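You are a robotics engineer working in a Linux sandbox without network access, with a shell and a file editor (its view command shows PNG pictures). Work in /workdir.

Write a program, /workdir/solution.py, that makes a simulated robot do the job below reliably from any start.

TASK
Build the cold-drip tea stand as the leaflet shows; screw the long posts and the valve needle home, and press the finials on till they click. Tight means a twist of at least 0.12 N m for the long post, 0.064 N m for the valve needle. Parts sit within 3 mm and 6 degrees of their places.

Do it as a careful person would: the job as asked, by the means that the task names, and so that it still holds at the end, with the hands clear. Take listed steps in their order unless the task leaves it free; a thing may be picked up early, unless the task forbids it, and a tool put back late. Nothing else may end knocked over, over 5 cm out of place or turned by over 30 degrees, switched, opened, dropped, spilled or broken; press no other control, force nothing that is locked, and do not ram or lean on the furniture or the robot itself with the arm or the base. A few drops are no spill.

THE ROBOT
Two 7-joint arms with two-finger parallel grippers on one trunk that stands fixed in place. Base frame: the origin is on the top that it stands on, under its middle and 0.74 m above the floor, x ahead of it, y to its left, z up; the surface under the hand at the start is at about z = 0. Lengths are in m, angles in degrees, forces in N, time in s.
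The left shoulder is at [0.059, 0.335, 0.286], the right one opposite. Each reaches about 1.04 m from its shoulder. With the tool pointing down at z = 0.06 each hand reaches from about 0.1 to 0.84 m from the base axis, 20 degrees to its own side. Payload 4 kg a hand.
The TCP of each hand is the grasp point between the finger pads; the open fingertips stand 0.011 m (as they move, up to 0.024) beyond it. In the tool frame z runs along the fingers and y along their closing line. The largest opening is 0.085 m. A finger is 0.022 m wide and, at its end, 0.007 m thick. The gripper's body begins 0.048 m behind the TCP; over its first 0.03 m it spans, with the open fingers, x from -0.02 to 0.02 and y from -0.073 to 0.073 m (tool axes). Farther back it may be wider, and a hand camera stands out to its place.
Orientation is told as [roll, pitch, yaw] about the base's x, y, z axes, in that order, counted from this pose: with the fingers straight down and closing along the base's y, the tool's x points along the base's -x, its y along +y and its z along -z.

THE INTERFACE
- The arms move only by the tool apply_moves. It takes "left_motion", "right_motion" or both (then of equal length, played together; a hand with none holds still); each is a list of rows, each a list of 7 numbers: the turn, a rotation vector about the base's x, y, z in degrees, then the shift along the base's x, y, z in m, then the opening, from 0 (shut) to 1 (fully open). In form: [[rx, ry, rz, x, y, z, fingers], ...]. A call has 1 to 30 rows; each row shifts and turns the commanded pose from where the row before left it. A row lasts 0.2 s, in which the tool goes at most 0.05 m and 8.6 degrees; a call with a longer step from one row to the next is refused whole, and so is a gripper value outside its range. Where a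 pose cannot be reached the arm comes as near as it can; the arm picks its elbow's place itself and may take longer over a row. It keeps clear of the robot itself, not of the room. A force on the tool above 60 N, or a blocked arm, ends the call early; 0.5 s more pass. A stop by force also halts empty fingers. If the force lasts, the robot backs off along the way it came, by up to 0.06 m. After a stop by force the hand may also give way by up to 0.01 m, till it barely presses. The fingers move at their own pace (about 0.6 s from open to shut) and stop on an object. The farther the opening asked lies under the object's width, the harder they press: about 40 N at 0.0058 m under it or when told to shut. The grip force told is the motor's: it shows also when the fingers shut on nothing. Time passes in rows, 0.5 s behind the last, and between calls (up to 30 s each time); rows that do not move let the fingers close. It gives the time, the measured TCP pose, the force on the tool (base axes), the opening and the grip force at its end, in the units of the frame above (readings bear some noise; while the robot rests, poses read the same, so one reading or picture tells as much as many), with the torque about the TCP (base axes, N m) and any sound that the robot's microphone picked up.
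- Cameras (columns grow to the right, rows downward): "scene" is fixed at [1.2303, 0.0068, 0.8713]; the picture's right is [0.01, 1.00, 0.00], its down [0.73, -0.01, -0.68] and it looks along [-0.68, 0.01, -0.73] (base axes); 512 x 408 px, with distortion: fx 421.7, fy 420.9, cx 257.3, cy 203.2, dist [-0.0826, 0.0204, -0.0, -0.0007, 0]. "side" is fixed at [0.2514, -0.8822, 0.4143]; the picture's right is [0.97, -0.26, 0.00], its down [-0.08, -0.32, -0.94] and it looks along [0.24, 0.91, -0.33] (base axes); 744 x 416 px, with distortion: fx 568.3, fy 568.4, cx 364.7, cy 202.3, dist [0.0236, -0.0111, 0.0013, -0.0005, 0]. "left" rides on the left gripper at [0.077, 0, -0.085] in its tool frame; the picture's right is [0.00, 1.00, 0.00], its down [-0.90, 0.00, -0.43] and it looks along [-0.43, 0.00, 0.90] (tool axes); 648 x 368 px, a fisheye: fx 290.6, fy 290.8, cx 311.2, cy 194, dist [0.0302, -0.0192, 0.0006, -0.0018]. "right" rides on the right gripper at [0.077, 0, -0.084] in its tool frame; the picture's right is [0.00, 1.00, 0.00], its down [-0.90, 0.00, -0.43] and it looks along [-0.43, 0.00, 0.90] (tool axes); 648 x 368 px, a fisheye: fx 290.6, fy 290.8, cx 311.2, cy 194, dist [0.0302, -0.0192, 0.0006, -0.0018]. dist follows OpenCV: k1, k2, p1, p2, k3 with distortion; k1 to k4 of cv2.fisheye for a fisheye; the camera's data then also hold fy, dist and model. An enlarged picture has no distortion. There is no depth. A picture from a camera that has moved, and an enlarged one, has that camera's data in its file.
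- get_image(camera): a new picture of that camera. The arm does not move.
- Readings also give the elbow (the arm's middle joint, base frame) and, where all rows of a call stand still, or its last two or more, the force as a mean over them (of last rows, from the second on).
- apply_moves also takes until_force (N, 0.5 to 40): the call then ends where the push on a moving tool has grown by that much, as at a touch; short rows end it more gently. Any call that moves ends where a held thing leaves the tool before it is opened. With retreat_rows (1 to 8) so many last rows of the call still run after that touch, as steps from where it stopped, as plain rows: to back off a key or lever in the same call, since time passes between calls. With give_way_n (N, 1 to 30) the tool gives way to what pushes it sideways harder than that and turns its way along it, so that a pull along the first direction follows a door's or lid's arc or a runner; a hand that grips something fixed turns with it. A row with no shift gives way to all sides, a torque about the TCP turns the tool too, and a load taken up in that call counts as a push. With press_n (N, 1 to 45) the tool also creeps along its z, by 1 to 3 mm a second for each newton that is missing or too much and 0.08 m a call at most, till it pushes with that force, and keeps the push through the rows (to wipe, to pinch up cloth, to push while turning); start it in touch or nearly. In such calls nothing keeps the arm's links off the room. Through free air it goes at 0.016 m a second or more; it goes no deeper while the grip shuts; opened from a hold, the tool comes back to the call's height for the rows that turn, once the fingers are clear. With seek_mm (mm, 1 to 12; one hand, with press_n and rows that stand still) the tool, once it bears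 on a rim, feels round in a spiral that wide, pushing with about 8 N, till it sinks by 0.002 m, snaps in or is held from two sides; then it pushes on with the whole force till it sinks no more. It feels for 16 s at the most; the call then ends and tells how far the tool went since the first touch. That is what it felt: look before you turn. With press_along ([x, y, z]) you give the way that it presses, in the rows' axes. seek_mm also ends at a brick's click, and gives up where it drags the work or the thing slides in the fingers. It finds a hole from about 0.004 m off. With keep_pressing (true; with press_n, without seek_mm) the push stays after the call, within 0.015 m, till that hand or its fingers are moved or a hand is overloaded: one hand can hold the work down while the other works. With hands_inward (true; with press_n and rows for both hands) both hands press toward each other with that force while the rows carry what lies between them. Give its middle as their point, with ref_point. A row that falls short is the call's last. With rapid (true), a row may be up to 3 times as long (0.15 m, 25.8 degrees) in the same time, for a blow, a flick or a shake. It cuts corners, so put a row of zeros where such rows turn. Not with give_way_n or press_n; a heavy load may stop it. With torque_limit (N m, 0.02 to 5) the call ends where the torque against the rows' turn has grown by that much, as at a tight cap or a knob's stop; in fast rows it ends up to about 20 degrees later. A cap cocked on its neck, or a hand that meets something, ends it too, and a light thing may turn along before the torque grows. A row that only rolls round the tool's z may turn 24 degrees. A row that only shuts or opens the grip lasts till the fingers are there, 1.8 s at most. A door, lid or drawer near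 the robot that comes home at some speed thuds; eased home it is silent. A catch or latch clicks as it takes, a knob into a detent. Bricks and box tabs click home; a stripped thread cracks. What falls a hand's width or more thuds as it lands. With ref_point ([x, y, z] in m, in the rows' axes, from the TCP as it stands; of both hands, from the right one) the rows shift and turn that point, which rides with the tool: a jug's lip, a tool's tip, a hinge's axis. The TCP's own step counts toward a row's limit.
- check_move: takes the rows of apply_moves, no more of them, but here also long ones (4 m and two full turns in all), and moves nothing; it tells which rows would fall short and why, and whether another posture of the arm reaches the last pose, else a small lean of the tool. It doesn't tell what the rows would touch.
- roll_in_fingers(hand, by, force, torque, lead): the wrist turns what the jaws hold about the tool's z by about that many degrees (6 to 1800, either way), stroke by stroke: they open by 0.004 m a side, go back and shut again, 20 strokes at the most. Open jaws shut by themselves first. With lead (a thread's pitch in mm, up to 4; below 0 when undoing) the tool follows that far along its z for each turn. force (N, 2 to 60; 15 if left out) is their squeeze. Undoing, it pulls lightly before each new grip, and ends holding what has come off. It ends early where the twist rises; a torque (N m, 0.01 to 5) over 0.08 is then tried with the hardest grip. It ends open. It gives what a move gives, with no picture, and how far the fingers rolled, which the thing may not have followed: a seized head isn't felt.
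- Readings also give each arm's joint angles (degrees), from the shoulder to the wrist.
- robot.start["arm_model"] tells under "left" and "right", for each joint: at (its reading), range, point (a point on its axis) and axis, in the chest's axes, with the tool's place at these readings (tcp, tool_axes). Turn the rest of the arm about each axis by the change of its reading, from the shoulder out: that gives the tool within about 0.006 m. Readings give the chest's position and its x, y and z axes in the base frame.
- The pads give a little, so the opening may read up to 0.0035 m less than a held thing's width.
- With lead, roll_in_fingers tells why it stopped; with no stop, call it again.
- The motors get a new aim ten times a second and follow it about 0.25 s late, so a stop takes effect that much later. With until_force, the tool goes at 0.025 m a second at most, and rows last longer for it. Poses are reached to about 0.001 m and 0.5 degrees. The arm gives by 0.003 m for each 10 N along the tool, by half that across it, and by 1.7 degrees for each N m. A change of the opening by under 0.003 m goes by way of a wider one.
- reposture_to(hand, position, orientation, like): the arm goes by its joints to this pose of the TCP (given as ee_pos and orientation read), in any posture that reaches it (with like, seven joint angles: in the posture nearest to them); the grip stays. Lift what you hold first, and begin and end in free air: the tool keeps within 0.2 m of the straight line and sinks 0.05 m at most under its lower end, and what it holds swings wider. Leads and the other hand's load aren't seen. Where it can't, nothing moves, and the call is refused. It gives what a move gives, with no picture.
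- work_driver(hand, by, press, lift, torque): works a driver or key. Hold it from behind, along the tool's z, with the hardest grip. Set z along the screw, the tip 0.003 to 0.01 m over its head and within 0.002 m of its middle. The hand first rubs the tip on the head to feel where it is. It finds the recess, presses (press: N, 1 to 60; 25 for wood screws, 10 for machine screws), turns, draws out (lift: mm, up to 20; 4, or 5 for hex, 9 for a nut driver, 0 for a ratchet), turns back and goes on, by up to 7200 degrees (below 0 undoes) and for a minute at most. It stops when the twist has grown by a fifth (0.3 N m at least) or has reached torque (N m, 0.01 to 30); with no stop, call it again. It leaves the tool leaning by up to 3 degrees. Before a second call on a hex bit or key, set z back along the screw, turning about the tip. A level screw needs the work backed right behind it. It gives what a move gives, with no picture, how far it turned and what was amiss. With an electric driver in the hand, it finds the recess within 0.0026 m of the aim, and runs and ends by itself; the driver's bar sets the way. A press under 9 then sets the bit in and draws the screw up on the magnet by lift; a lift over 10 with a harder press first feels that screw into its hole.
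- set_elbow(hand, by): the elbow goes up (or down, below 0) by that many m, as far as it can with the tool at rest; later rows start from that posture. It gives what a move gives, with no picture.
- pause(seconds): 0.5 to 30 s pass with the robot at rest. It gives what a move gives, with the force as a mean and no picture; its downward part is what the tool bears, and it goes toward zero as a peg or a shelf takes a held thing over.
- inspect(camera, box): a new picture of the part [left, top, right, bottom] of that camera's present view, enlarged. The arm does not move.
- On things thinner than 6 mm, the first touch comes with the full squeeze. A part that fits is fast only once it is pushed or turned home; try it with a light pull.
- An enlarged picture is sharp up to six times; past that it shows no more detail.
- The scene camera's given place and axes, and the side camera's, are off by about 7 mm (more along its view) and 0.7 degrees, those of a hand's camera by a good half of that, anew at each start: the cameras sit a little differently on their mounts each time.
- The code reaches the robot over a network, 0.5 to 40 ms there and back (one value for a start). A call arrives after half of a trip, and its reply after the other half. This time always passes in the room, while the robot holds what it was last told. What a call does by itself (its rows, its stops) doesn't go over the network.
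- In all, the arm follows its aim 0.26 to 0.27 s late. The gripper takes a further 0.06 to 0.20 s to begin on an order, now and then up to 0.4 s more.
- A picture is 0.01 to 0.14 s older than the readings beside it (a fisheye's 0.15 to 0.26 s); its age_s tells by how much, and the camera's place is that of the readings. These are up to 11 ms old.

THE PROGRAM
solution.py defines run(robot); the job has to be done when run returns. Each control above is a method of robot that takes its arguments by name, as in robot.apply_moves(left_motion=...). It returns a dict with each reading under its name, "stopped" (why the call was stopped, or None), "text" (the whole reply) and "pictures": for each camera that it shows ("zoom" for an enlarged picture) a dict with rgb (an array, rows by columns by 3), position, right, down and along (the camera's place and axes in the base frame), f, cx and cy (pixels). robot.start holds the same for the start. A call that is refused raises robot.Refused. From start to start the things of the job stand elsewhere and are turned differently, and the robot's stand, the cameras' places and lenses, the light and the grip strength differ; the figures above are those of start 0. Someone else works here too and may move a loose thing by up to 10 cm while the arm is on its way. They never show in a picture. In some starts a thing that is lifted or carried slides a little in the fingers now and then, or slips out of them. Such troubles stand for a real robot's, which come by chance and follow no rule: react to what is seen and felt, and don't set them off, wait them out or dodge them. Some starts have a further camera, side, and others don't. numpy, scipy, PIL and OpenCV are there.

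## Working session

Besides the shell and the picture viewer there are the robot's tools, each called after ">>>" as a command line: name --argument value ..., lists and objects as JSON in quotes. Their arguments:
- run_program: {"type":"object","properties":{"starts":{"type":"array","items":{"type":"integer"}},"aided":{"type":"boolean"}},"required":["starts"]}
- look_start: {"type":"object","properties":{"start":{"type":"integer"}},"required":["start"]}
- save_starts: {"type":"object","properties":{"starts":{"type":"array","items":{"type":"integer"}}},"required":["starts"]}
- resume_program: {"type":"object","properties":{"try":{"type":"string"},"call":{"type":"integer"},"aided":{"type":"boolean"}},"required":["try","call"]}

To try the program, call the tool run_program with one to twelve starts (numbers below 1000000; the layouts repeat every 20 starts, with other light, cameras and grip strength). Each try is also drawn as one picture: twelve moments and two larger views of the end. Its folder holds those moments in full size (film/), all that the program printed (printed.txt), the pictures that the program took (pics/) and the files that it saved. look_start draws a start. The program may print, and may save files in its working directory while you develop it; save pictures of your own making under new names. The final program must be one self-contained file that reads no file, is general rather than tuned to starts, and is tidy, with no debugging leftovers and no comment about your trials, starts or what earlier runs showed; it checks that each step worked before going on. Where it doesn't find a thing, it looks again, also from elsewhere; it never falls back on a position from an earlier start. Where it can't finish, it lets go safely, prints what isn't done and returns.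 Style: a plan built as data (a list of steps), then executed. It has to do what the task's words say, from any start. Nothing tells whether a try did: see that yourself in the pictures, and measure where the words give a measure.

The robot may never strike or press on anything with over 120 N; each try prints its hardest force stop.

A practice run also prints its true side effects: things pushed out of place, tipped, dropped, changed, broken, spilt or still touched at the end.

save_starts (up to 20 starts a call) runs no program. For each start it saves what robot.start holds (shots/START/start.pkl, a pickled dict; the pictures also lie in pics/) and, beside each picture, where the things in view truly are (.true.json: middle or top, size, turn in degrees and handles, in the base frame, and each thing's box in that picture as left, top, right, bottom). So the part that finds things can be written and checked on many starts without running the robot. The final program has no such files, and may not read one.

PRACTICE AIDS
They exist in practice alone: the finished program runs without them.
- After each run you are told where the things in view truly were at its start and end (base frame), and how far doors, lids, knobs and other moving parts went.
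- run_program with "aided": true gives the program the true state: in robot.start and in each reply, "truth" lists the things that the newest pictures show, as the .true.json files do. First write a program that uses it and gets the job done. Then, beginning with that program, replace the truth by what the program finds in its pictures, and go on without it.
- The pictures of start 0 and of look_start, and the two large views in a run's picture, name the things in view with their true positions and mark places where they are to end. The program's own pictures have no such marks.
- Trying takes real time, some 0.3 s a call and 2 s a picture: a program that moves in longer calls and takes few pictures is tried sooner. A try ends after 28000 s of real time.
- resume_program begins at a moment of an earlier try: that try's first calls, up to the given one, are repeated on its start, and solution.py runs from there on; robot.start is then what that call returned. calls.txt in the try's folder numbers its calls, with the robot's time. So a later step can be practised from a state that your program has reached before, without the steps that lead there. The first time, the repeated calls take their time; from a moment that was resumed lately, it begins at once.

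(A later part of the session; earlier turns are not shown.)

```bash
cd /workdir && cat src/m9_build.py
```

```text
# ---------------------------------------------------------------- building

@dataclass(frozen=True)
class Step:
    """One part and how it is fitted; lengths are in mm, from the middle of the plinth's foot."""
    part: str
    on: str = None  # the part that gives it its place
    x: float = 0  # where its foot ends: along the plinth
    z: float = 0  # and above it
    rise: float = 20  # how far above that it is clear of the stand
    depth: float = 0  # how far it slides on or in
    thread: float = 0  # how far it is then screwed in, at 1 mm a turn
    twist: float = 0  # the twist (N m) that it is screwed to
    click: bool = False

    @property
    def seat(self):
        return shift(self.x * MM, 0, self.z * MM)


SIDES = (POST_X, -POST_X)
PLAN = [
    Step("plinth"),
    *(Step("long post", "plinth", x, 16, rise=25, depth=7, thread=4, twist=0.17) for x in SIDES),
    Step("coaster", "plinth", 0, 16, rise=20, depth=3),
    Step("beaker", "coaster", 0, 28, rise=18),
    Step("shelf", "long post", 0, 116, rise=34, depth=20),
    Step("dripper", "shelf", 0, 102, rise=46, depth=24),
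    Step("strainer", "dripper", 0, 116, rise=50, depth=36),
    Step("spreader", "strainer", 0, 155, rise=22, depth=6),
    *(Step("short post", "long post", x, 126, rise=25, depth=10) for x in SIDES),
    Step("shelf", "short post", 0, 196, rise=32, depth=17),
    *(Step("finial", "short post", x, 206, rise=22, depth=7, click=True) for x in SIDES),
    Step("tank", "shelf", 0, 197, rise=42, depth=9),
    Step("needle", "tank", 0, 210, rise=77, depth=10, thread=3, twist=0.09),
    Step("lid", "tank", 0, 266, rise=46, depth=6),
]
FRAME = ("plinth", "long post", "shelf", "short post")
ATTEMPTS = 7
STROKE, WRIST_RANGE = 208, 140
LOOSE, OVER_SEAT, SEATED, THREADED, FAST = range(5)


@dataclass
class Job:
    """How far a step has come."""
    step: Step
    stage: int = LOOSE
    arm: Arm = None
    part: Thing = None
    misses: int = 0  # insertions that failed with the present grasp
    turned: float = 0
    stand_checked: bool = False

    @property
    def in_hand(self):
        return bool(self.arm and self.arm.load)


class Builder(Handler):
    """Carries out the steps of the plan."""

    def __init__(self, robot):
        super().__init__(robot)
        self.done, self.job = [], None

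    def carry_out(self, step):
        """Does one step, trying again where something goes wrong; returns whether it is done."""
        self.job = Job(step)
        for _ in range(ATTEMPTS):
            try:
                if not self.loose:
                    self.get_bearings([each.part for each in PLAN])
                self.free_hands(self.job)
                part = self.fit(self.job) if step.on else self.lay_plinth()
            except Trouble as trouble:
                print(f"{step.part}: {trouble}")
            else:
                self.loose.remove(part)
                self.built.append(Thing(step.part, part.pose, margin=0.0))
                self.done.append(step)
                return True
        return False

    def free_hands(self, job):
        """Sets down a part that is held in a way that is of no use."""
        for arm in self.arms:
            if arm.load and (arm is not job.arm or job.misses > 1 and job.step.part != "needle"):
                job.stage, job.arm = LOOSE, None
                self.put_back(arm)

    def finish(self):
        """Lets go of what is still held and takes both hands clear."""
        for arm in sorted(self.arms, key=lambda arm: not arm.load):
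            try:
                if arm.load and self.job.stage >= SEATED:
                    arm.let_go()
                    arm.rise_to(arm.aim[2, 3] + STANDOFF)
                elif arm.load:
                    self.put_back(arm)
                self.park(arm)
            except Trouble as trouble:
                print(f"{arm.hand} hand: {trouble}")

    def lay_plinth(self):
        """Sees to it that the plinth lies where the stand can be built on it."""
        def within_reach(place):
            tools = [place @ s.seat @ shift(z=SHAPES[s.part].height + 0.015) @ DOWN for s in PLAN if s.thread]
            return all(min(arm.model.strain(tool) for arm in self.arms) < 1.1 for tool in tools)

        for _ in range(4):
            plinth, = self.candidates("plinth")
            if not within_reach(plinth.pose):
                self.reposition(plinth, within_reach)
                continue
            plinth.known = any([self.calibrate_on(arm, plinth, NEAR_STATIONS)
                                for arm in sorted(self.arms, key=Arm.is_home)])
            if plinth.known:
                return plinth
        raise Trouble("it does not lie within reach")

    def fit(self, job):
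        """Takes a step on from where it stands; returns the fitted part."""
        step = job.step
        if job.stage == LOOSE and job.part and not job.part.score:
            self.look_for_lost(job)
        if job.stage == LOOSE and not job.in_hand:
            self.fetch(job)
        if job.stage < SEATED and job.in_hand:
            self.insert(job)
        if job.stage < FAST and (step.thread or step.click):
            if not job.in_hand or step.thread and angle(job.arm.tool[:3, 2], -UP) > 4:
                self.check_fit(job)
                self.grip_from_above(job)
            if step.thread:
                self.screw_home(job)
            else:
                self.click_home(job)
        self.check_fit(job)
        return job.part

    def look_for_lost(self, job):
        """Looks over the table for the part; if it is not there, it may have fallen onto its seat."""
        self.take_stock()
        for part in self.loose:
            if part.name == job.step.part and not part.score:
                job.arm, job.part, job.stage = min(self.arms, key=Arm.is_home), part, OVER_SEAT

    def seats(self, step):
        """The poses in which the step's part may be put on the stand."""
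        return spun([(0.0, moved(self.built[0].pose @ step.seat, UP * step.thread * MM))], step.part)

    def fetch(self, job):
        """Takes the step's part in a hand that can fit it, setting it down another way first where need be."""
        step, job.misses, job.turned = job.step, 0, 0
        seats, rise = self.seats(step), (step.rise + step.thread) * MM
        tilts = UPRIGHT_TILTS + STEEP_TILTS * (step.part == "needle")
        for _ in range(8):
            parts = self.candidates(step.part)
            parts = [job.part] if job.part in parts else parts
            choice = ((step.thread and self.choose_grasp(parts, (0,), seats, rise))
                      or self.choose_grasp(parts, tilts, seats, rise))
            if not choice:
                job.arm = None
                self.reposition(parts[0])
                continue
            job.arm, job.part, _ = choice
            if self.pick(*choice):
                return
        raise Trouble("no grasp suits it")

    def grip_from_above(self, job):
        """Takes hold of the part where it sits, with the hand upright."""
        choice = self.choose_grasp([job.part], (0,), self.seats(job.step), job.step.rise * MM)
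        if not choice or not self.take_hold(*choice):
            raise Trouble("no hand gets hold of it from above")
        job.arm, job.stage = choice[0], max(job.stage, SEATED)

    def fit_built(self, things, views, screens, sigma, reach=0.0, yaw=0.0):
        """Lays some of the built parts on the pictures; the fit's place tells how they have to be moved."""
        frame = self.built[0].pose
        shape = Assembly([(t.shape, inverse(frame) @ t.pose) for t in things])
        screens = screens + [(t.shape, t.pose) for t in self.built if t not in things and reach < 0.05]
        place = frame @ turn("z", yaw)
        if reach:
            place = best_shift(shape, views, place, np.eye(3), reach, screens, steps=max(8, int(reach / 0.005)))
        fit = fit_pose(shape, views, place, sigma, screens=screens,
                       spreads=[s for s in (3, 2, 1.5, 1, 0.6, 0.4) if s < 1.6 * sigma[0]])
        return fit._replace(place=standing([*fit.place[:2, 3], MAT_TOP], heading(fit.place)) @ inverse(frame))

    def search_built(self, things, views, screens, reach, yaw):
        """The same where they may have been shifted by up to reach and turned by up to yaw."""
        fits = (self.fit_built(things, views, screens, [3, 3, 0.3, 0, 0, 3], reach, degrees)
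                for degrees in range(-yaw, yaw + 1, 5))
        return max(fits, key=lambda fit: fit.evidence)

    def move_stand(self, motion):
        for thing in self.built:
            thing.pose = motion @ thing.pose

    def measure_stand(self, job, view, screens):
        """Brings the place of all that is built up to date, and looks for it anew if it is not seen there."""
        frame = [t for t in self.built if t.name in FRAME]
        fit = self.fit_built(frame, [view], screens, [1.5, 1.5, 0.3, 0, 0, 0.4])
        if fit.quality < 0.7:
            wider = self.search_built(frame, [view], screens, 0.02, 10)
            fit = wider if wider.quality > max(fit.quality + 0.15, 0.55) else fit
        if fit.quality > 0.4:
            self.move_stand(fit.place)
        elif not job.stand_checked:
            job.stand_checked = True
            views = self.views(job.arm, self.built[0].middle, 0.25, [(0.5, 0), (0.5, 80)], job.arm.azimuth)
            if views:
                fit = self.search_built(self.built, views, [], 0.12, 30)
                if fit.quality > 0.5:
                    self.move_stand(fit.place)
            raise Trouble("the stand was not seen in its place")

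    def measure_seat(self, job, view, place):
        """Where the job's part, now at place, has to go; measured on the parts that it goes on."""
        step, screens = job.step, [(job.part.shape, place)]
        self.measure_stand(job, view, screens)
        plinth, offsets = self.built[0].pose, []
        hosts = [(thing, done) for thing, done in zip(self.built[1:], self.done[1:])
                 if thing.name == step.on and (done.x == step.x or step.part == "shelf")]
        for thing, done in hosts[-2 if step.part == "shelf" else -1:]:
            motion, quality, _ = self.fit_built([thing], [view], screens, [0.7, 0.7, 0.2, 0, 0, 0.2])
            offsets.append(((motion if quality > 0.35 else np.eye(4)) @ thing.pose - plinth @ done.seat)[:3, 3])
        offset = np.mean(offsets, 0) * [1, 1, 0] * (1 if step.depth else 0.5) if offsets else 0
        return moved(plinth @ step.seat, offset + UP * step.thread * MM * (job.stage < FAST))

    def insert(self, job):
        """Puts the load on its seat, or on the start of its thread, and keeps hold of it."""
        arm, step, rise = job.arm, job.step, job.step.rise * MM
        job.misses += 1
        _, view = self.hover(arm, self.seats(step), rise)
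        place = arm.tool @ arm.held
        seat = self.measure_seat(job, view, place)
        if step.part == "shelf":
            target = seat @ turn("z", 180 * (seat[:3, 0] @ place[:3, 0] < 0))
        else:
            target = upright(place, seat[:3, 3])
        tool = target @ inverse(arm.held)
        arm.creep(moved(tool, UP * rise))
        job.stage, job.part.pose, arm.aim = OVER_SEAT, target, arm.tool
        if not arm.creep(moved(tool, UP * (step.depth + 5) * MM)):
            arm.aim = moved(arm.aim, (arm.tool - arm.aim)[:3, 3] / 2)
            if not arm.creep(moved(tool, -UP * 0.004), step=0.002):
                arm.creep(moved(tool, -UP * 0.008), step=0.002)

        def within(millimetres):
            return (step.click and arm.clicked) or arm.tool[2, 3] - tool[2, 3] < millimetres * MM

        allowed = np.clip(0.3 * step.depth, 2, 3) if step.depth else 6
        if not within(allowed):
            arm.press(8)
        if not within(allowed) and arm.press(10, seek_mm=4):
            allowed = max(allowed, min(step.depth - 2, 5))
        if not within(allowed):
            arm.rise_to(tool[2, 3] + rise)
            raise Trouble("it does not go in")
        job.stage, job.misses = SEATED, 0

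    def room_to_turn(self, arm, part, centred):
        """The least and the most degrees by which the hand can turn from the pose centred."""
        room, cloud = self.room(arm, without=part), tool_cloud(part.width + 0.012)

        def free(degrees):
            return room.crowding([centred @ turn("z", degrees)], cloud) < np.inf

        return [max(itertools.takewhile(free, range(0, 300 * way, 8 * way)), key=abs, default=0) for way in (-1, 1)]

    def screw_home(self, job):
        """Turns the part stroke by stroke, pressing it down, till it stops twice in a row at the step's twist."""
        arm, step = job.arm, job.step
        foot = (arm.tool @ arm.held)[:3, 3]
        centred = upright(arm.tool @ DOWN, [*foot[:2], arm.tool[2, 3]]) @ DOWN
        least, most = self.room_to_turn(arm, job.part, centred)
        job.stage, at, stopped, limit = THREADED, 0, False, job.turned + (step.thread + 2) * 360
        while job.turned < limit:
            middle = at - arm.roll
            low, high = max(least, middle - WRIST_RANGE), min(most, middle + WRIST_RANGE)
            span = min(high - low, STROKE)
            if span < 40:
                raise Trouble("there is no room to turn it")
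            first = np.clip(middle - span / 2, low, high - span)
            arm.let_go()
            turns = np.linspace(at, first, int(abs(at - first) / 22) + 2)[1:]
            arm.travel([centred @ turn("z", degrees) for degrees in turns], rapid=True)
            if not arm.grip(job.part):
                raise Trouble("the fingers did not close on it")
            force = np.clip(10 + 8 * (job.turned / 360 - step.thread - 0.5), 10, 24)
            degrees, tight = arm.twist(span, 3 if stopped else 8, force, step.twist)
            at, job.turned = first + degrees, job.turned + degrees
            if tight and stopped and degrees < 30:
                if job.turned < 360:
                    raise Trouble("it jams")
                job.stage = FAST
                return
            stopped = tight
        raise Trouble("it does not get tight")

    def click_home(self, job):
        """Presses the part harder and harder till it has clicked; if none is heard, tries it with a light pull."""
        arm = job.arm
        for force in (12, 25, 40):
            if not arm.clicked:
                arm.press(force)
        if not arm.clicked:
            arm.press(1)
            if not arm.creep(moved(arm.aim, UP * job.step.rise * MM), force=6, step=0.002):
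                job.stage, job.misses = OVER_SEAT, 2
                raise Trouble("it does not click")
        job.stage = FAST

    def check_fit(self, job):
        """Takes the hand away and looks whether the part sits in its place; where in doubt, from more sides."""
        arm, step, part, shape = job.arm, job.step, job.part, job.part.shape
        if arm.load:
            arm.let_go()
        part.pose, part.score = self.seats(step)[0][1], 1.0
        top = apply(part.pose, UP * shape.height)
        arm.rise_to(top[2] + 0.07)
        views = self.views(arm, top, 0.11, [(0.16, 0)], arm.azimuth) or [arm.look(top, 0.11)]
        seat, screens = self.measure_seat(job, views[0], part.pose), [(t.shape, t.pose) for t in self.built]

        def sits(place):
            screwed_in = np.clip(seat[2, 3] - place[2, 3], 0, step.thread * MM * (job.stage == THREADED))
            return distance(moved(place, UP * screwed_in), seat) < 3 * MM and angle(place[:3, 2], UP) < 6

        fit = fit_pose(shape, views, seat, [2, 2, 1, 3, 3, 1], screens=screens)
        if job.stage < SEATED or certainty(shape, views, fit) < SURE or not sits(fit.place):
            views += self.views(arm, top, 0.11, [(0.2, 70), (0.2, -70)], arm.azimuth)
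            raised = moved(seat, UP * max(step.depth, 3) * MM / 2)
            starts = [seat, moved(seat, UP * step.depth * MM),
                      *(tipped(shape, raised, axis, lean) for axis in "xy" for lean in (12, -12))]
            fit = max((fit_pose(shape, views, start, [3, 3, 3, 6, 6, 2], screens=screens) for start in starts),
                      key=lambda fit: fit.quality + 0.15 * sits(fit.place))
        sure = certainty(shape, views, fit)
        fitted = sure > SURE and sits(fit.place)
        felt = {SEATED: 0.25 < sure <= SURE, THREADED: sure > 0.25, FAST: True}.get(job.stage)
        if fitted or felt:
            part.pose = moved(seat, (fit.place - seat)[:3, 3] * [1, 1, 0] * fitted)
            return
        job.stage, part.pose, part.known = LOOSE, fit.place, True
        if sure <= SURE:
            part.lose()
        raise Trouble("it does not sit right" if part.known else "it is not in its place")


def run(robot):
    builder = Builder(robot)
    for number, step in enumerate(PLAN):
        if not builder.carry_out(step):
            print("Not done:", ", ".join(each.part for each in PLAN[number:]))
            break
    else:
        print("The stand is built.")
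    builder.finish()
```

```bash
cd /workdir && cat src/m0_head.py src/m4_find.py
```

```text
"""Builds the cold-drip tea stand with two arms, guided by the hand cameras and by touch."""
import heapq
import itertools
from collections import Counter
from dataclasses import dataclass, field, replace
from functools import cache, cached_property
from typing import NamedTuple

import cv2
import numpy as np
from scipy.optimize import minimize
from scipy.spatial import ConvexHull
from scipy.spatial.transform import Rotation

MM = 0.001
UP = np.array([0.0, 0.0, 1.0])
HANDS = ("left", "right")


class Trouble(Exception):
    """Something went wrong that another attempt may mend."""


# ---------------------------------------------------------------- poses

def pose(rotation=None, position=(0, 0, 0)):
    """A 4 x 4 pose."""
    out = np.eye(4)
    if rotation is not None:
        out[:3, :3] = rotation
    out[:3, 3] = position
    return out


def shift(x=0.0, y=0.0, z=0.0):
    return pose(None, (x, y, z))


def turn(axis, degrees):
    """A turn about an axis, given as 'x', 'y', 'z' or as a vector."""
    axis = np.eye(3)["xyz".index(axis)] if isinstance(axis, str) else unit(axis)
    return pose(cv2.Rodrigues(axis * np.radians(degrees))[0])


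def inverse(p):
    return pose(p[:3, :3].T, -p[:3, :3].T @ p[:3, 3])


def apply(p, points):
    return np.asarray(points) @ p[:3, :3].T + p[:3, 3]


def unit(v):
    v = np.asarray(v, float)
    return v / (np.linalg.norm(v, axis=-1, keepdims=True) + 1e-12)


def moved(p, offset):
    """The pose shifted along the base's axes."""
    return pose(p[:3, :3], p[:3, 3] + offset)


def nudged(p, step):
    """The pose shifted by step[:3] and turned in place by step[3:] (base axes, radians)."""
    return pose(cv2.Rodrigues(np.array(step[3:], float))[0] @ p[:3, :3], p[:3, 3] + step[:3])


def turn_between(a, b):
    """The rotation vector (base axes, degrees) that takes the axes of a to those of b."""
    return Rotation.from_matrix(b[:3, :3] @ a[:3, :3].T).as_rotvec(degrees=True)


def angle(a, b):
    return float(np.degrees(np.arccos(np.clip(unit(a) @ unit(b), -1, 1))))


def distance(a, b):
    return float(np.linalg.norm(a[:3, 3] - b[:3, 3]))


def heading(p):
    """Where the pose's x axis points, in degrees about the vertical."""
    return float(np.degrees(np.arctan2(p[1, 0], p[0, 0])))


def standing(position, yaw=0.0):
    return moved(turn("z", yaw), position)


def glide(start, goal, step=0.04):
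    """Poses along the straight way from start to goal, one for each row."""
    spin = turn_between(start, goal)
    count = int(max(distance(start, goal) / step, np.linalg.norm(spin) / 8)) + 1
    return [nudged(start, np.r_[goal[:3, 3] - start[:3, 3], np.radians(spin)] * (k + 1) / count) for k in range(count)]


def glide_through(poses, step):
    return [p for a, b in itertools.pairwise(poses) for p in glide(a, b, step)]


# ---------------------------------------------------------------- finding things

MAT_TOP = 0.010
SURE, PLAIN = 0.38, 0.55  # scores from which a find is believed, and from which it is beyond doubt
PILLARS = np.array([[0.06, 0.33], [0.06, -0.33], [0.0, 0.0]])
WORK_AREA = np.array([[0.0, -0.55], [1.02, 0.62]])


def cells(low, high, step):
    """A grid of (x, y) points."""
    return np.stack(np.meshgrid(*(np.arange(a, b, step) for a, b in zip(low, high)), indexing="ij"), -1)


def at_height(xy, z):
    return np.concatenate([xy, np.broadcast_to(z, xy.shape[:-1])[..., None]], -1)


def agreement(views, maps, points):
    """The mean of the views' maps where they show the points."""
    total = weight = 0.0
    for view, values in zip(views, maps):
        uv = view.project(points)
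        shown = view.shows(uv)
        total, weight = total + shown * view.read(values, uv), weight + shown
    return total / (weight + 0.1)


def flat_agreement(views, maps, grid, z):
    """The same for a whole grid at the height z."""
    total = sum(view.lay_flat(values, grid, z) for view, values in zip(views, maps))
    return total / (sum(view.lay_flat(view.clear, grid, z) for view in views) + np.float32(0.1))


def colour_fit(shape, views, place):
    """How far the views show the shape's colours where it would be."""
    return np.concatenate([agreement(views, [view.likeness(look) for view in views], apply(place, points))
                           for look, points in shape.swatches.items()]).mean()


def certainty(shape, views, fit):
    """How surely the views show the shape where it was fitted, by its edges and its colours."""
    return fit.quality * np.sqrt(max(colour_fit(shape, views, fit.place), 0.3))


class Table:
    """The table's top and the blue mat on it."""

    STEP = 0.002

    def __init__(self, views):
        grid = cells(*WORK_AREA, self.STEP)
        blue = flat_agreement(views, [v.likeness(["mat"]) for v in views], grid, MAT_TOP)
        points = grid[self.largest_patch(blue > 0.5)]
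        yaw = cv2.minAreaRect(np.float32(points))[2]
        low, high = np.percentile(points @ turn("z", yaw)[:2, :2], [0.3, 99.7], axis=0)
        self.mat = turn("z", yaw) @ shift(*(low + high) / 2)
        self.half = (high - low) / 2 * 1.006
        top = flat_agreement(views, [v.likeness(["mat", "table", "paper"]) for v in views], grid, 0.0)
        corners = cv2.convexHull(np.float32(grid[self.largest_patch(top > 0.6)]))[:, 0]
        self.inward = unit(np.roll(corners, -1, 0) - corners)[:, ::-1] * [-1, 1]
        self.edges = np.sum(corners * self.inward, 1)
        self.bare = np.any([v.lay_flat(v.likeness(["mat"]), grid, MAT_TOP) > 0.45 for v in views], 0) & (blue > 0.2)
        slab = Shape(Solid(rod(1, -20, MAT_TOP / MM), ("mat",), core=self.half / MM))
        self.things = [Thing("table", np.eye(4), margin=0.0), Thing("mat", self.mat, slab, margin=0.0)]

    @staticmethod
    def largest_patch(mask):
        solid = cv2.morphologyEx(np.uint8(mask), cv2.MORPH_OPEN, np.ones((7, 7), np.uint8))
        _, labels, stats, _ = cv2.connectedComponentsWithStats(cv2.dilate(solid, np.ones((15, 15), np.uint8)))
        return (labels == 1 + stats[1:, cv2.CC_STAT_AREA].argmax()) & (solid > 0)

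    def inset(self, xy):
        """How far inside the mat's border the points lie."""
        return np.min(self.half - np.abs((xy - self.mat[:2, 3]) @ self.mat[:2, :2]), -1)

    def is_bare(self, xy):
        """Which of the points are on the mat and were seen with nothing on them."""
        cell = np.clip(np.round((xy - WORK_AREA[0]) / self.STEP).astype(int), 0, np.array(self.bare.shape) - 1)
        return self.bare[cell[..., 0], cell[..., 1]]

    def outward(self, xy):
        """The way out over the mat's nearest border."""
        local = (xy - self.mat[:2, 3]) @ self.mat[:2, :2]
        side = np.argmin(self.half - np.abs(local))
        return self.mat[:3, side] * np.sign(local[side])

    def bears(self, xy):
        """Which of the points are places where a part could lie."""
        on_top = np.all(xy @ self.inward.T - self.edges > -0.01, -1)
        return on_top & (np.linalg.norm(xy[..., None, :] - PILLARS, axis=-1).min(-1) > 0.06)

    def off_the_brink(self, xy):
        """The way in from the table's nearest edge, and how far the point is short of a safe distance from it."""
        gaps = self.inward @ xy - self.edges
        return np.r_[self.inward[gaps.argmin()], 0], 0.13 - gaps.min()


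def find_leaflet(views):
    """The leaflet's leaning board, or None."""
    maps = [cv2.GaussianBlur(v.likeness(["paper"]) - v.likeness(["table", "mat", "floor"]), (0, 0), 1.5) for v in views]
    half, line, ones = SHAPES["leaflet"].solids[0].core, np.linspace(-1, 1, 14), np.ones(14)
    border = np.concatenate([np.c_[line, ones], np.c_[line, -ones], np.c_[ones, line], np.c_[-ones, line]])
    lean = shift(z=0.002) @ turn("x", 60) @ shift(y=half[1])

    def contrast(feet, yaw, widths):
        """How much more like paper it is just inside the board's border than just outside."""
        rings = at_height(np.array([border * (half + side * w * MM) for w in widths for side in (-1, 1)]), 0.0)
        points = at_height(feet, 0.0)[:, None, None] + apply(turn("z", yaw) @ lean, rings)
        return agreement(views, maps, points).mean(2) @ np.resize([1, -1], len(rings)) / len(widths)

    spots, guesses = cells((0.05, -0.5), (0.9, 0.6), 0.015).reshape(-1, 2), []
    for yaw in range(0, 360, 5):
        behind = turn("z", yaw)[:2, 1]
        feet = spots[spots @ behind < 0.15]
        feet = feet[agreement(views, maps, at_height(feet + behind * 0.02, 0.035)) > 0]
        if len(feet):
            scores = contrast(feet, yaw, [18, 60])
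            guesses.append((scores.max(), [*feet[scores.argmax()] * 100, yaw]))
    fits = [minimize(lambda s: -contrast(s[None, :2] / 100, s[2], [4, 12])[0], state, method="Nelder-Mead",
                     options={"initial_simplex": np.vstack([state, state + np.eye(3)]), "xatol": 0.05})
            for _, state in sorted(guesses, key=lambda guess: -guess[0])[:6]]
    best = min(fits, key=lambda fit: fit.fun, default=None)
    if best is None or best.fun > -0.25:
        return None
    return Thing("leaflet", standing([*best.x[:2] / 100, 0], best.x[2]) @ lean, margin=6 * MM, score=-best.fun)


def lies(name):
    """The ways in which the part may lie: its axes, and how unusual that is."""
    if name in OBLONG:
        return [(turn("z", yaw), 0.0) for yaw in range(0, 180, 5)]
    if name == "coaster":
        return [(np.eye(4), 0.0)]
    odd = {"lid": (), "spreader": (30, 130), "strainer": (76,), "finial": (30, 90, 158)}.get(name, (30, 60, 90))
    inverted = [] if "post" in name else [(turn("x", 180), 0.15 if name == "beaker" else 0.05)]
    return [(np.eye(4), 0.0), *inverted,
            *((turn("z", yaw) @ turn("y", tilt), 0.04 if tilt > 70 else 0.08)
              for tilt in odd for yaw in range(0, 360, 15))]


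def settled(shape, place, floor):
    """The pose raised or lowered till the part's lowest point is at the height of floor."""
    return moved(place, UP * (floor - apply(place, shape.point)[:, 2].min()))


def tipped(shape, place, axis, degrees):
    """The pose turned about the part's middle."""
    middle = apply(place, shape.middle)
    return shift(*middle) @ turn(axis, degrees) @ shift(*-middle) @ place


class Search:
    """Looks for parts in some views, over a region; what is found is not taken for another part again."""

    def __init__(self, views, table, low, high, step, screens):
        self.views, self.table, self.step, self.screens = views, table, step, screens
        self.grid = cells(low, high, step)
        self.on_mat, self.mat_level = table.inset(self.grid) > 0, round(MAT_TOP / step)
        self.possible = np.float32([table.bears(row) for row in self.grid]) * self.nearness(self.grid)
        self.claimed = [np.zeros_like(view.clear) for view in views]
        self.taken = []

    def nearness(self, xy):
        """Parts are less likely far from the mat."""
        return np.clip(1.4 + 4 * self.table.inset(xy), 0.4, 1)

    def claim(self, thing):
        """Leaves the pixels of a known thing out of further searches."""
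        self.taken.append(thing)
        for solid in thing.shape.solids:
            if not solid.hole:
                points = apply(thing.pose, solid.edges()[:, 0])
                for view, mask in zip(self.views, self.claimed):
                    view.paint(mask, points, 1, 2)

    def maps(self, look):
        return [view.likeness(look) * (1 - np.float32(0.7) * mask) for view, mask in zip(self.views, self.claimed)]

    def colour_peaks(self, name, maps):
        """Yields the poses in which the part's colours fit best: score, spot, how unusual, pose."""
        shape, cell = SHAPES[name], np.array([self.step, self.step, MAT_TOP / self.mat_level])
        pad, (rows, cols) = int(shape.reach / self.step) + 2, self.on_mat.shape

        def plane(look, level):
            return flat_agreement(self.views, maps[look], self.grid, level * cell[2])

        @cache
        def layer(look, level):
            return np.pad(np.where(self.on_mat, plane(look, level + self.mat_level), plane(look, level)), pad)

        for axes, unusual in lies(name):
            place = settled(shape, axes @ shift(*-shape.middle), 0.005 if name == "shelf" else 0.0)
            swatches = [(look, *at) for look, points in shape.swatches.items()
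                        for at in np.round(apply(place, points) / cell).astype(int)]
            score = sum(layer(look, level)[pad + i:pad + i + rows, pad + j:pad + j + cols]
                        for look, i, j, level in swatches) * self.possible / len(swatches)
            for _ in range(4):
                i, j = np.unravel_index(score.argmax(), score.shape)
                yield score[i, j] - unusual, self.grid[i, j], unusual, moved(place, [*self.grid[i, j], 0])
                score[max(i - 6, 0):i + 7, max(j - 6, 0):j + 7] = 0

    def guesses(self, name, maps, count, apart):
        """The best of the colour peaks, so many degrees apart where they are on the same spot."""
        peaks, chosen = sorted(self.colour_peaks(name, maps), key=lambda peak: -peak[0]), []
        for score, spot, unusual, place in peaks:
            peers = [c for c in chosen if bool(c[1]) == bool(unusual)]
            twins = [c for c in peers if np.linalg.norm(c[0] - spot) < 0.025]
            alike = any(angle(c[2][:3, 2], place[:3, 2]) < apart for c in twins)
            if score > max(0.12, 0.5 * peaks[0][0]) and len(peers) < (count if unusual else 3) and not alike:
                chosen.append((spot, unusual, place))
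        return chosen

    def rests(self, name, spot, unusual, place):
        """The ways in which a guess may rest: its pose, the floor's height, whether it is level, how unusual."""
        shape, inset = SHAPES[name], self.table.inset(spot)
        level = abs(place[2, 2]) > 0.99 and name != "needle"
        on_mat, on_table = inset > -shape.radius - 0.005, inset < (0.005 if level else shape.radius)
        for floor in [0.0] * int(on_table) + [MAT_TOP] * int(on_mat) + [2 * MAT_TOP] * (name == "shelf"):
            yield place, floor, level, unusual
        if on_mat and inset < shape.radius and level:
            for tilt in (14, 27):
                yield tipped(shape, place, np.cross(UP, self.table.outward(spot)), tilt), 0.0, False, unusual + 0.05

    def refine(self, shape, place, floor, level, views, reach):
        """Fits the part to the edges in the views, as it rests on the floor."""
        give = 0 if level else 8
        place = best_shift(shape, views, settled(shape, place, floor), np.eye(3), reach, self.screens)
        place = fit_pose(shape, views, place, [3, 3, give / 6, give, give, 8], screens=self.screens,
                         spreads=(reach / MM / 4, 2, 1.5) if not level or shape.radius > 0.05 else (1.5,)).place
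        place = settled(shape, place, floor)
        fits = [fit_pose(shape, [view], place, [2, 2, give / 12, give / 3, give / 3, 2], spreads=(1.2, 0.8, 0.6),
                         screens=self.screens) for view in views]
        return Fit(fits[0].place, *np.mean([fit[1:] for fit in fits], 0))

    def find(self, name, count=6, apart=40, reach=0.012, enough=0.6):
        """The best pose for the part and its score, from 0 to 1; it looks no further once that is enough."""
        shape = SHAPES[name]
        maps = {look: self.maps(look) for look in shape.swatches}
        best = (None, 0.0)
        for guess in self.guesses(name, maps, count, apart):
            middle = apply(guess[2], shape.middle)
            views = sorted((v for v in self.views if np.mean(v.shows(v.project(apply(guess[2], shape.point)))) > 0.6),
                           key=lambda v: np.linalg.norm(v.eye - middle))[:3]
            for place, floor, level, unusual in self.rests(name, *guess) if views else ():
                place, quality, _ = self.refine(shape, place, floor, level, views, reach)
                colour = np.concatenate([agreement(self.views, maps[look], apply(place, points))
                                         for look, points in shape.swatches.items()]).mean()
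                score = (np.sqrt(colour) * quality * (1 - unusual) * self.nearness(place[:2, 3])
                         * self.plausible(name, place, floor))
                if score > best[1]:
                    best = (place, score)
            if best[1] > enough:
                break
        return best

    def study(self, name):
        """The same for close views; for a small part, nearly every way to lie is tried."""
        count, apart = (60, 10) if SHAPES[name].reach < 0.03 else (12, 40)
        return self.find(name, count, apart, reach=0.008, enough=0.8)

    def assign(self, parts, least):
        """Finds the parts, the surest first, so that none is given the place of another."""
        queue = [(-1.0, k, part) for k, part in enumerate(parts)]
        while queue:
            before, k, part = heapq.heappop(queue)
            part.lose()
            place, score = self.find(part.name)
            if score > least and (score > PLAIN or not queue or score >= -queue[0][0]):
                part.pose, part.score = place, score
                self.claim(part)
            elif score > least or before == -1.0:
                heapq.heappush(queue, (-score, k, part))

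    def plausible(self, name, place, floor):
        """Less than 1 for a pose that is inside the mat or another thing, or that hangs in the air."""
        shape = SHAPES[name]
        inside, points = apply(place, np.concatenate(list(shape.swatches.values()))), apply(place, shape.point)
        clash = any(np.mean(t.shape.gap(apply(inverse(t.pose), inside)) < -MM) > 0.1 for t in self.taken)
        sunk = np.max(np.minimum(self.table.inset(points[:, :2]), MAT_TOP - points[:, 2])) > 0.005
        hangs = floor > 0 and self.table.inset(apply(place, shape.middle)[:2]) < -0.004
        return 0.0 if clash else 0.7 if sunk or hangs else 1.0
```

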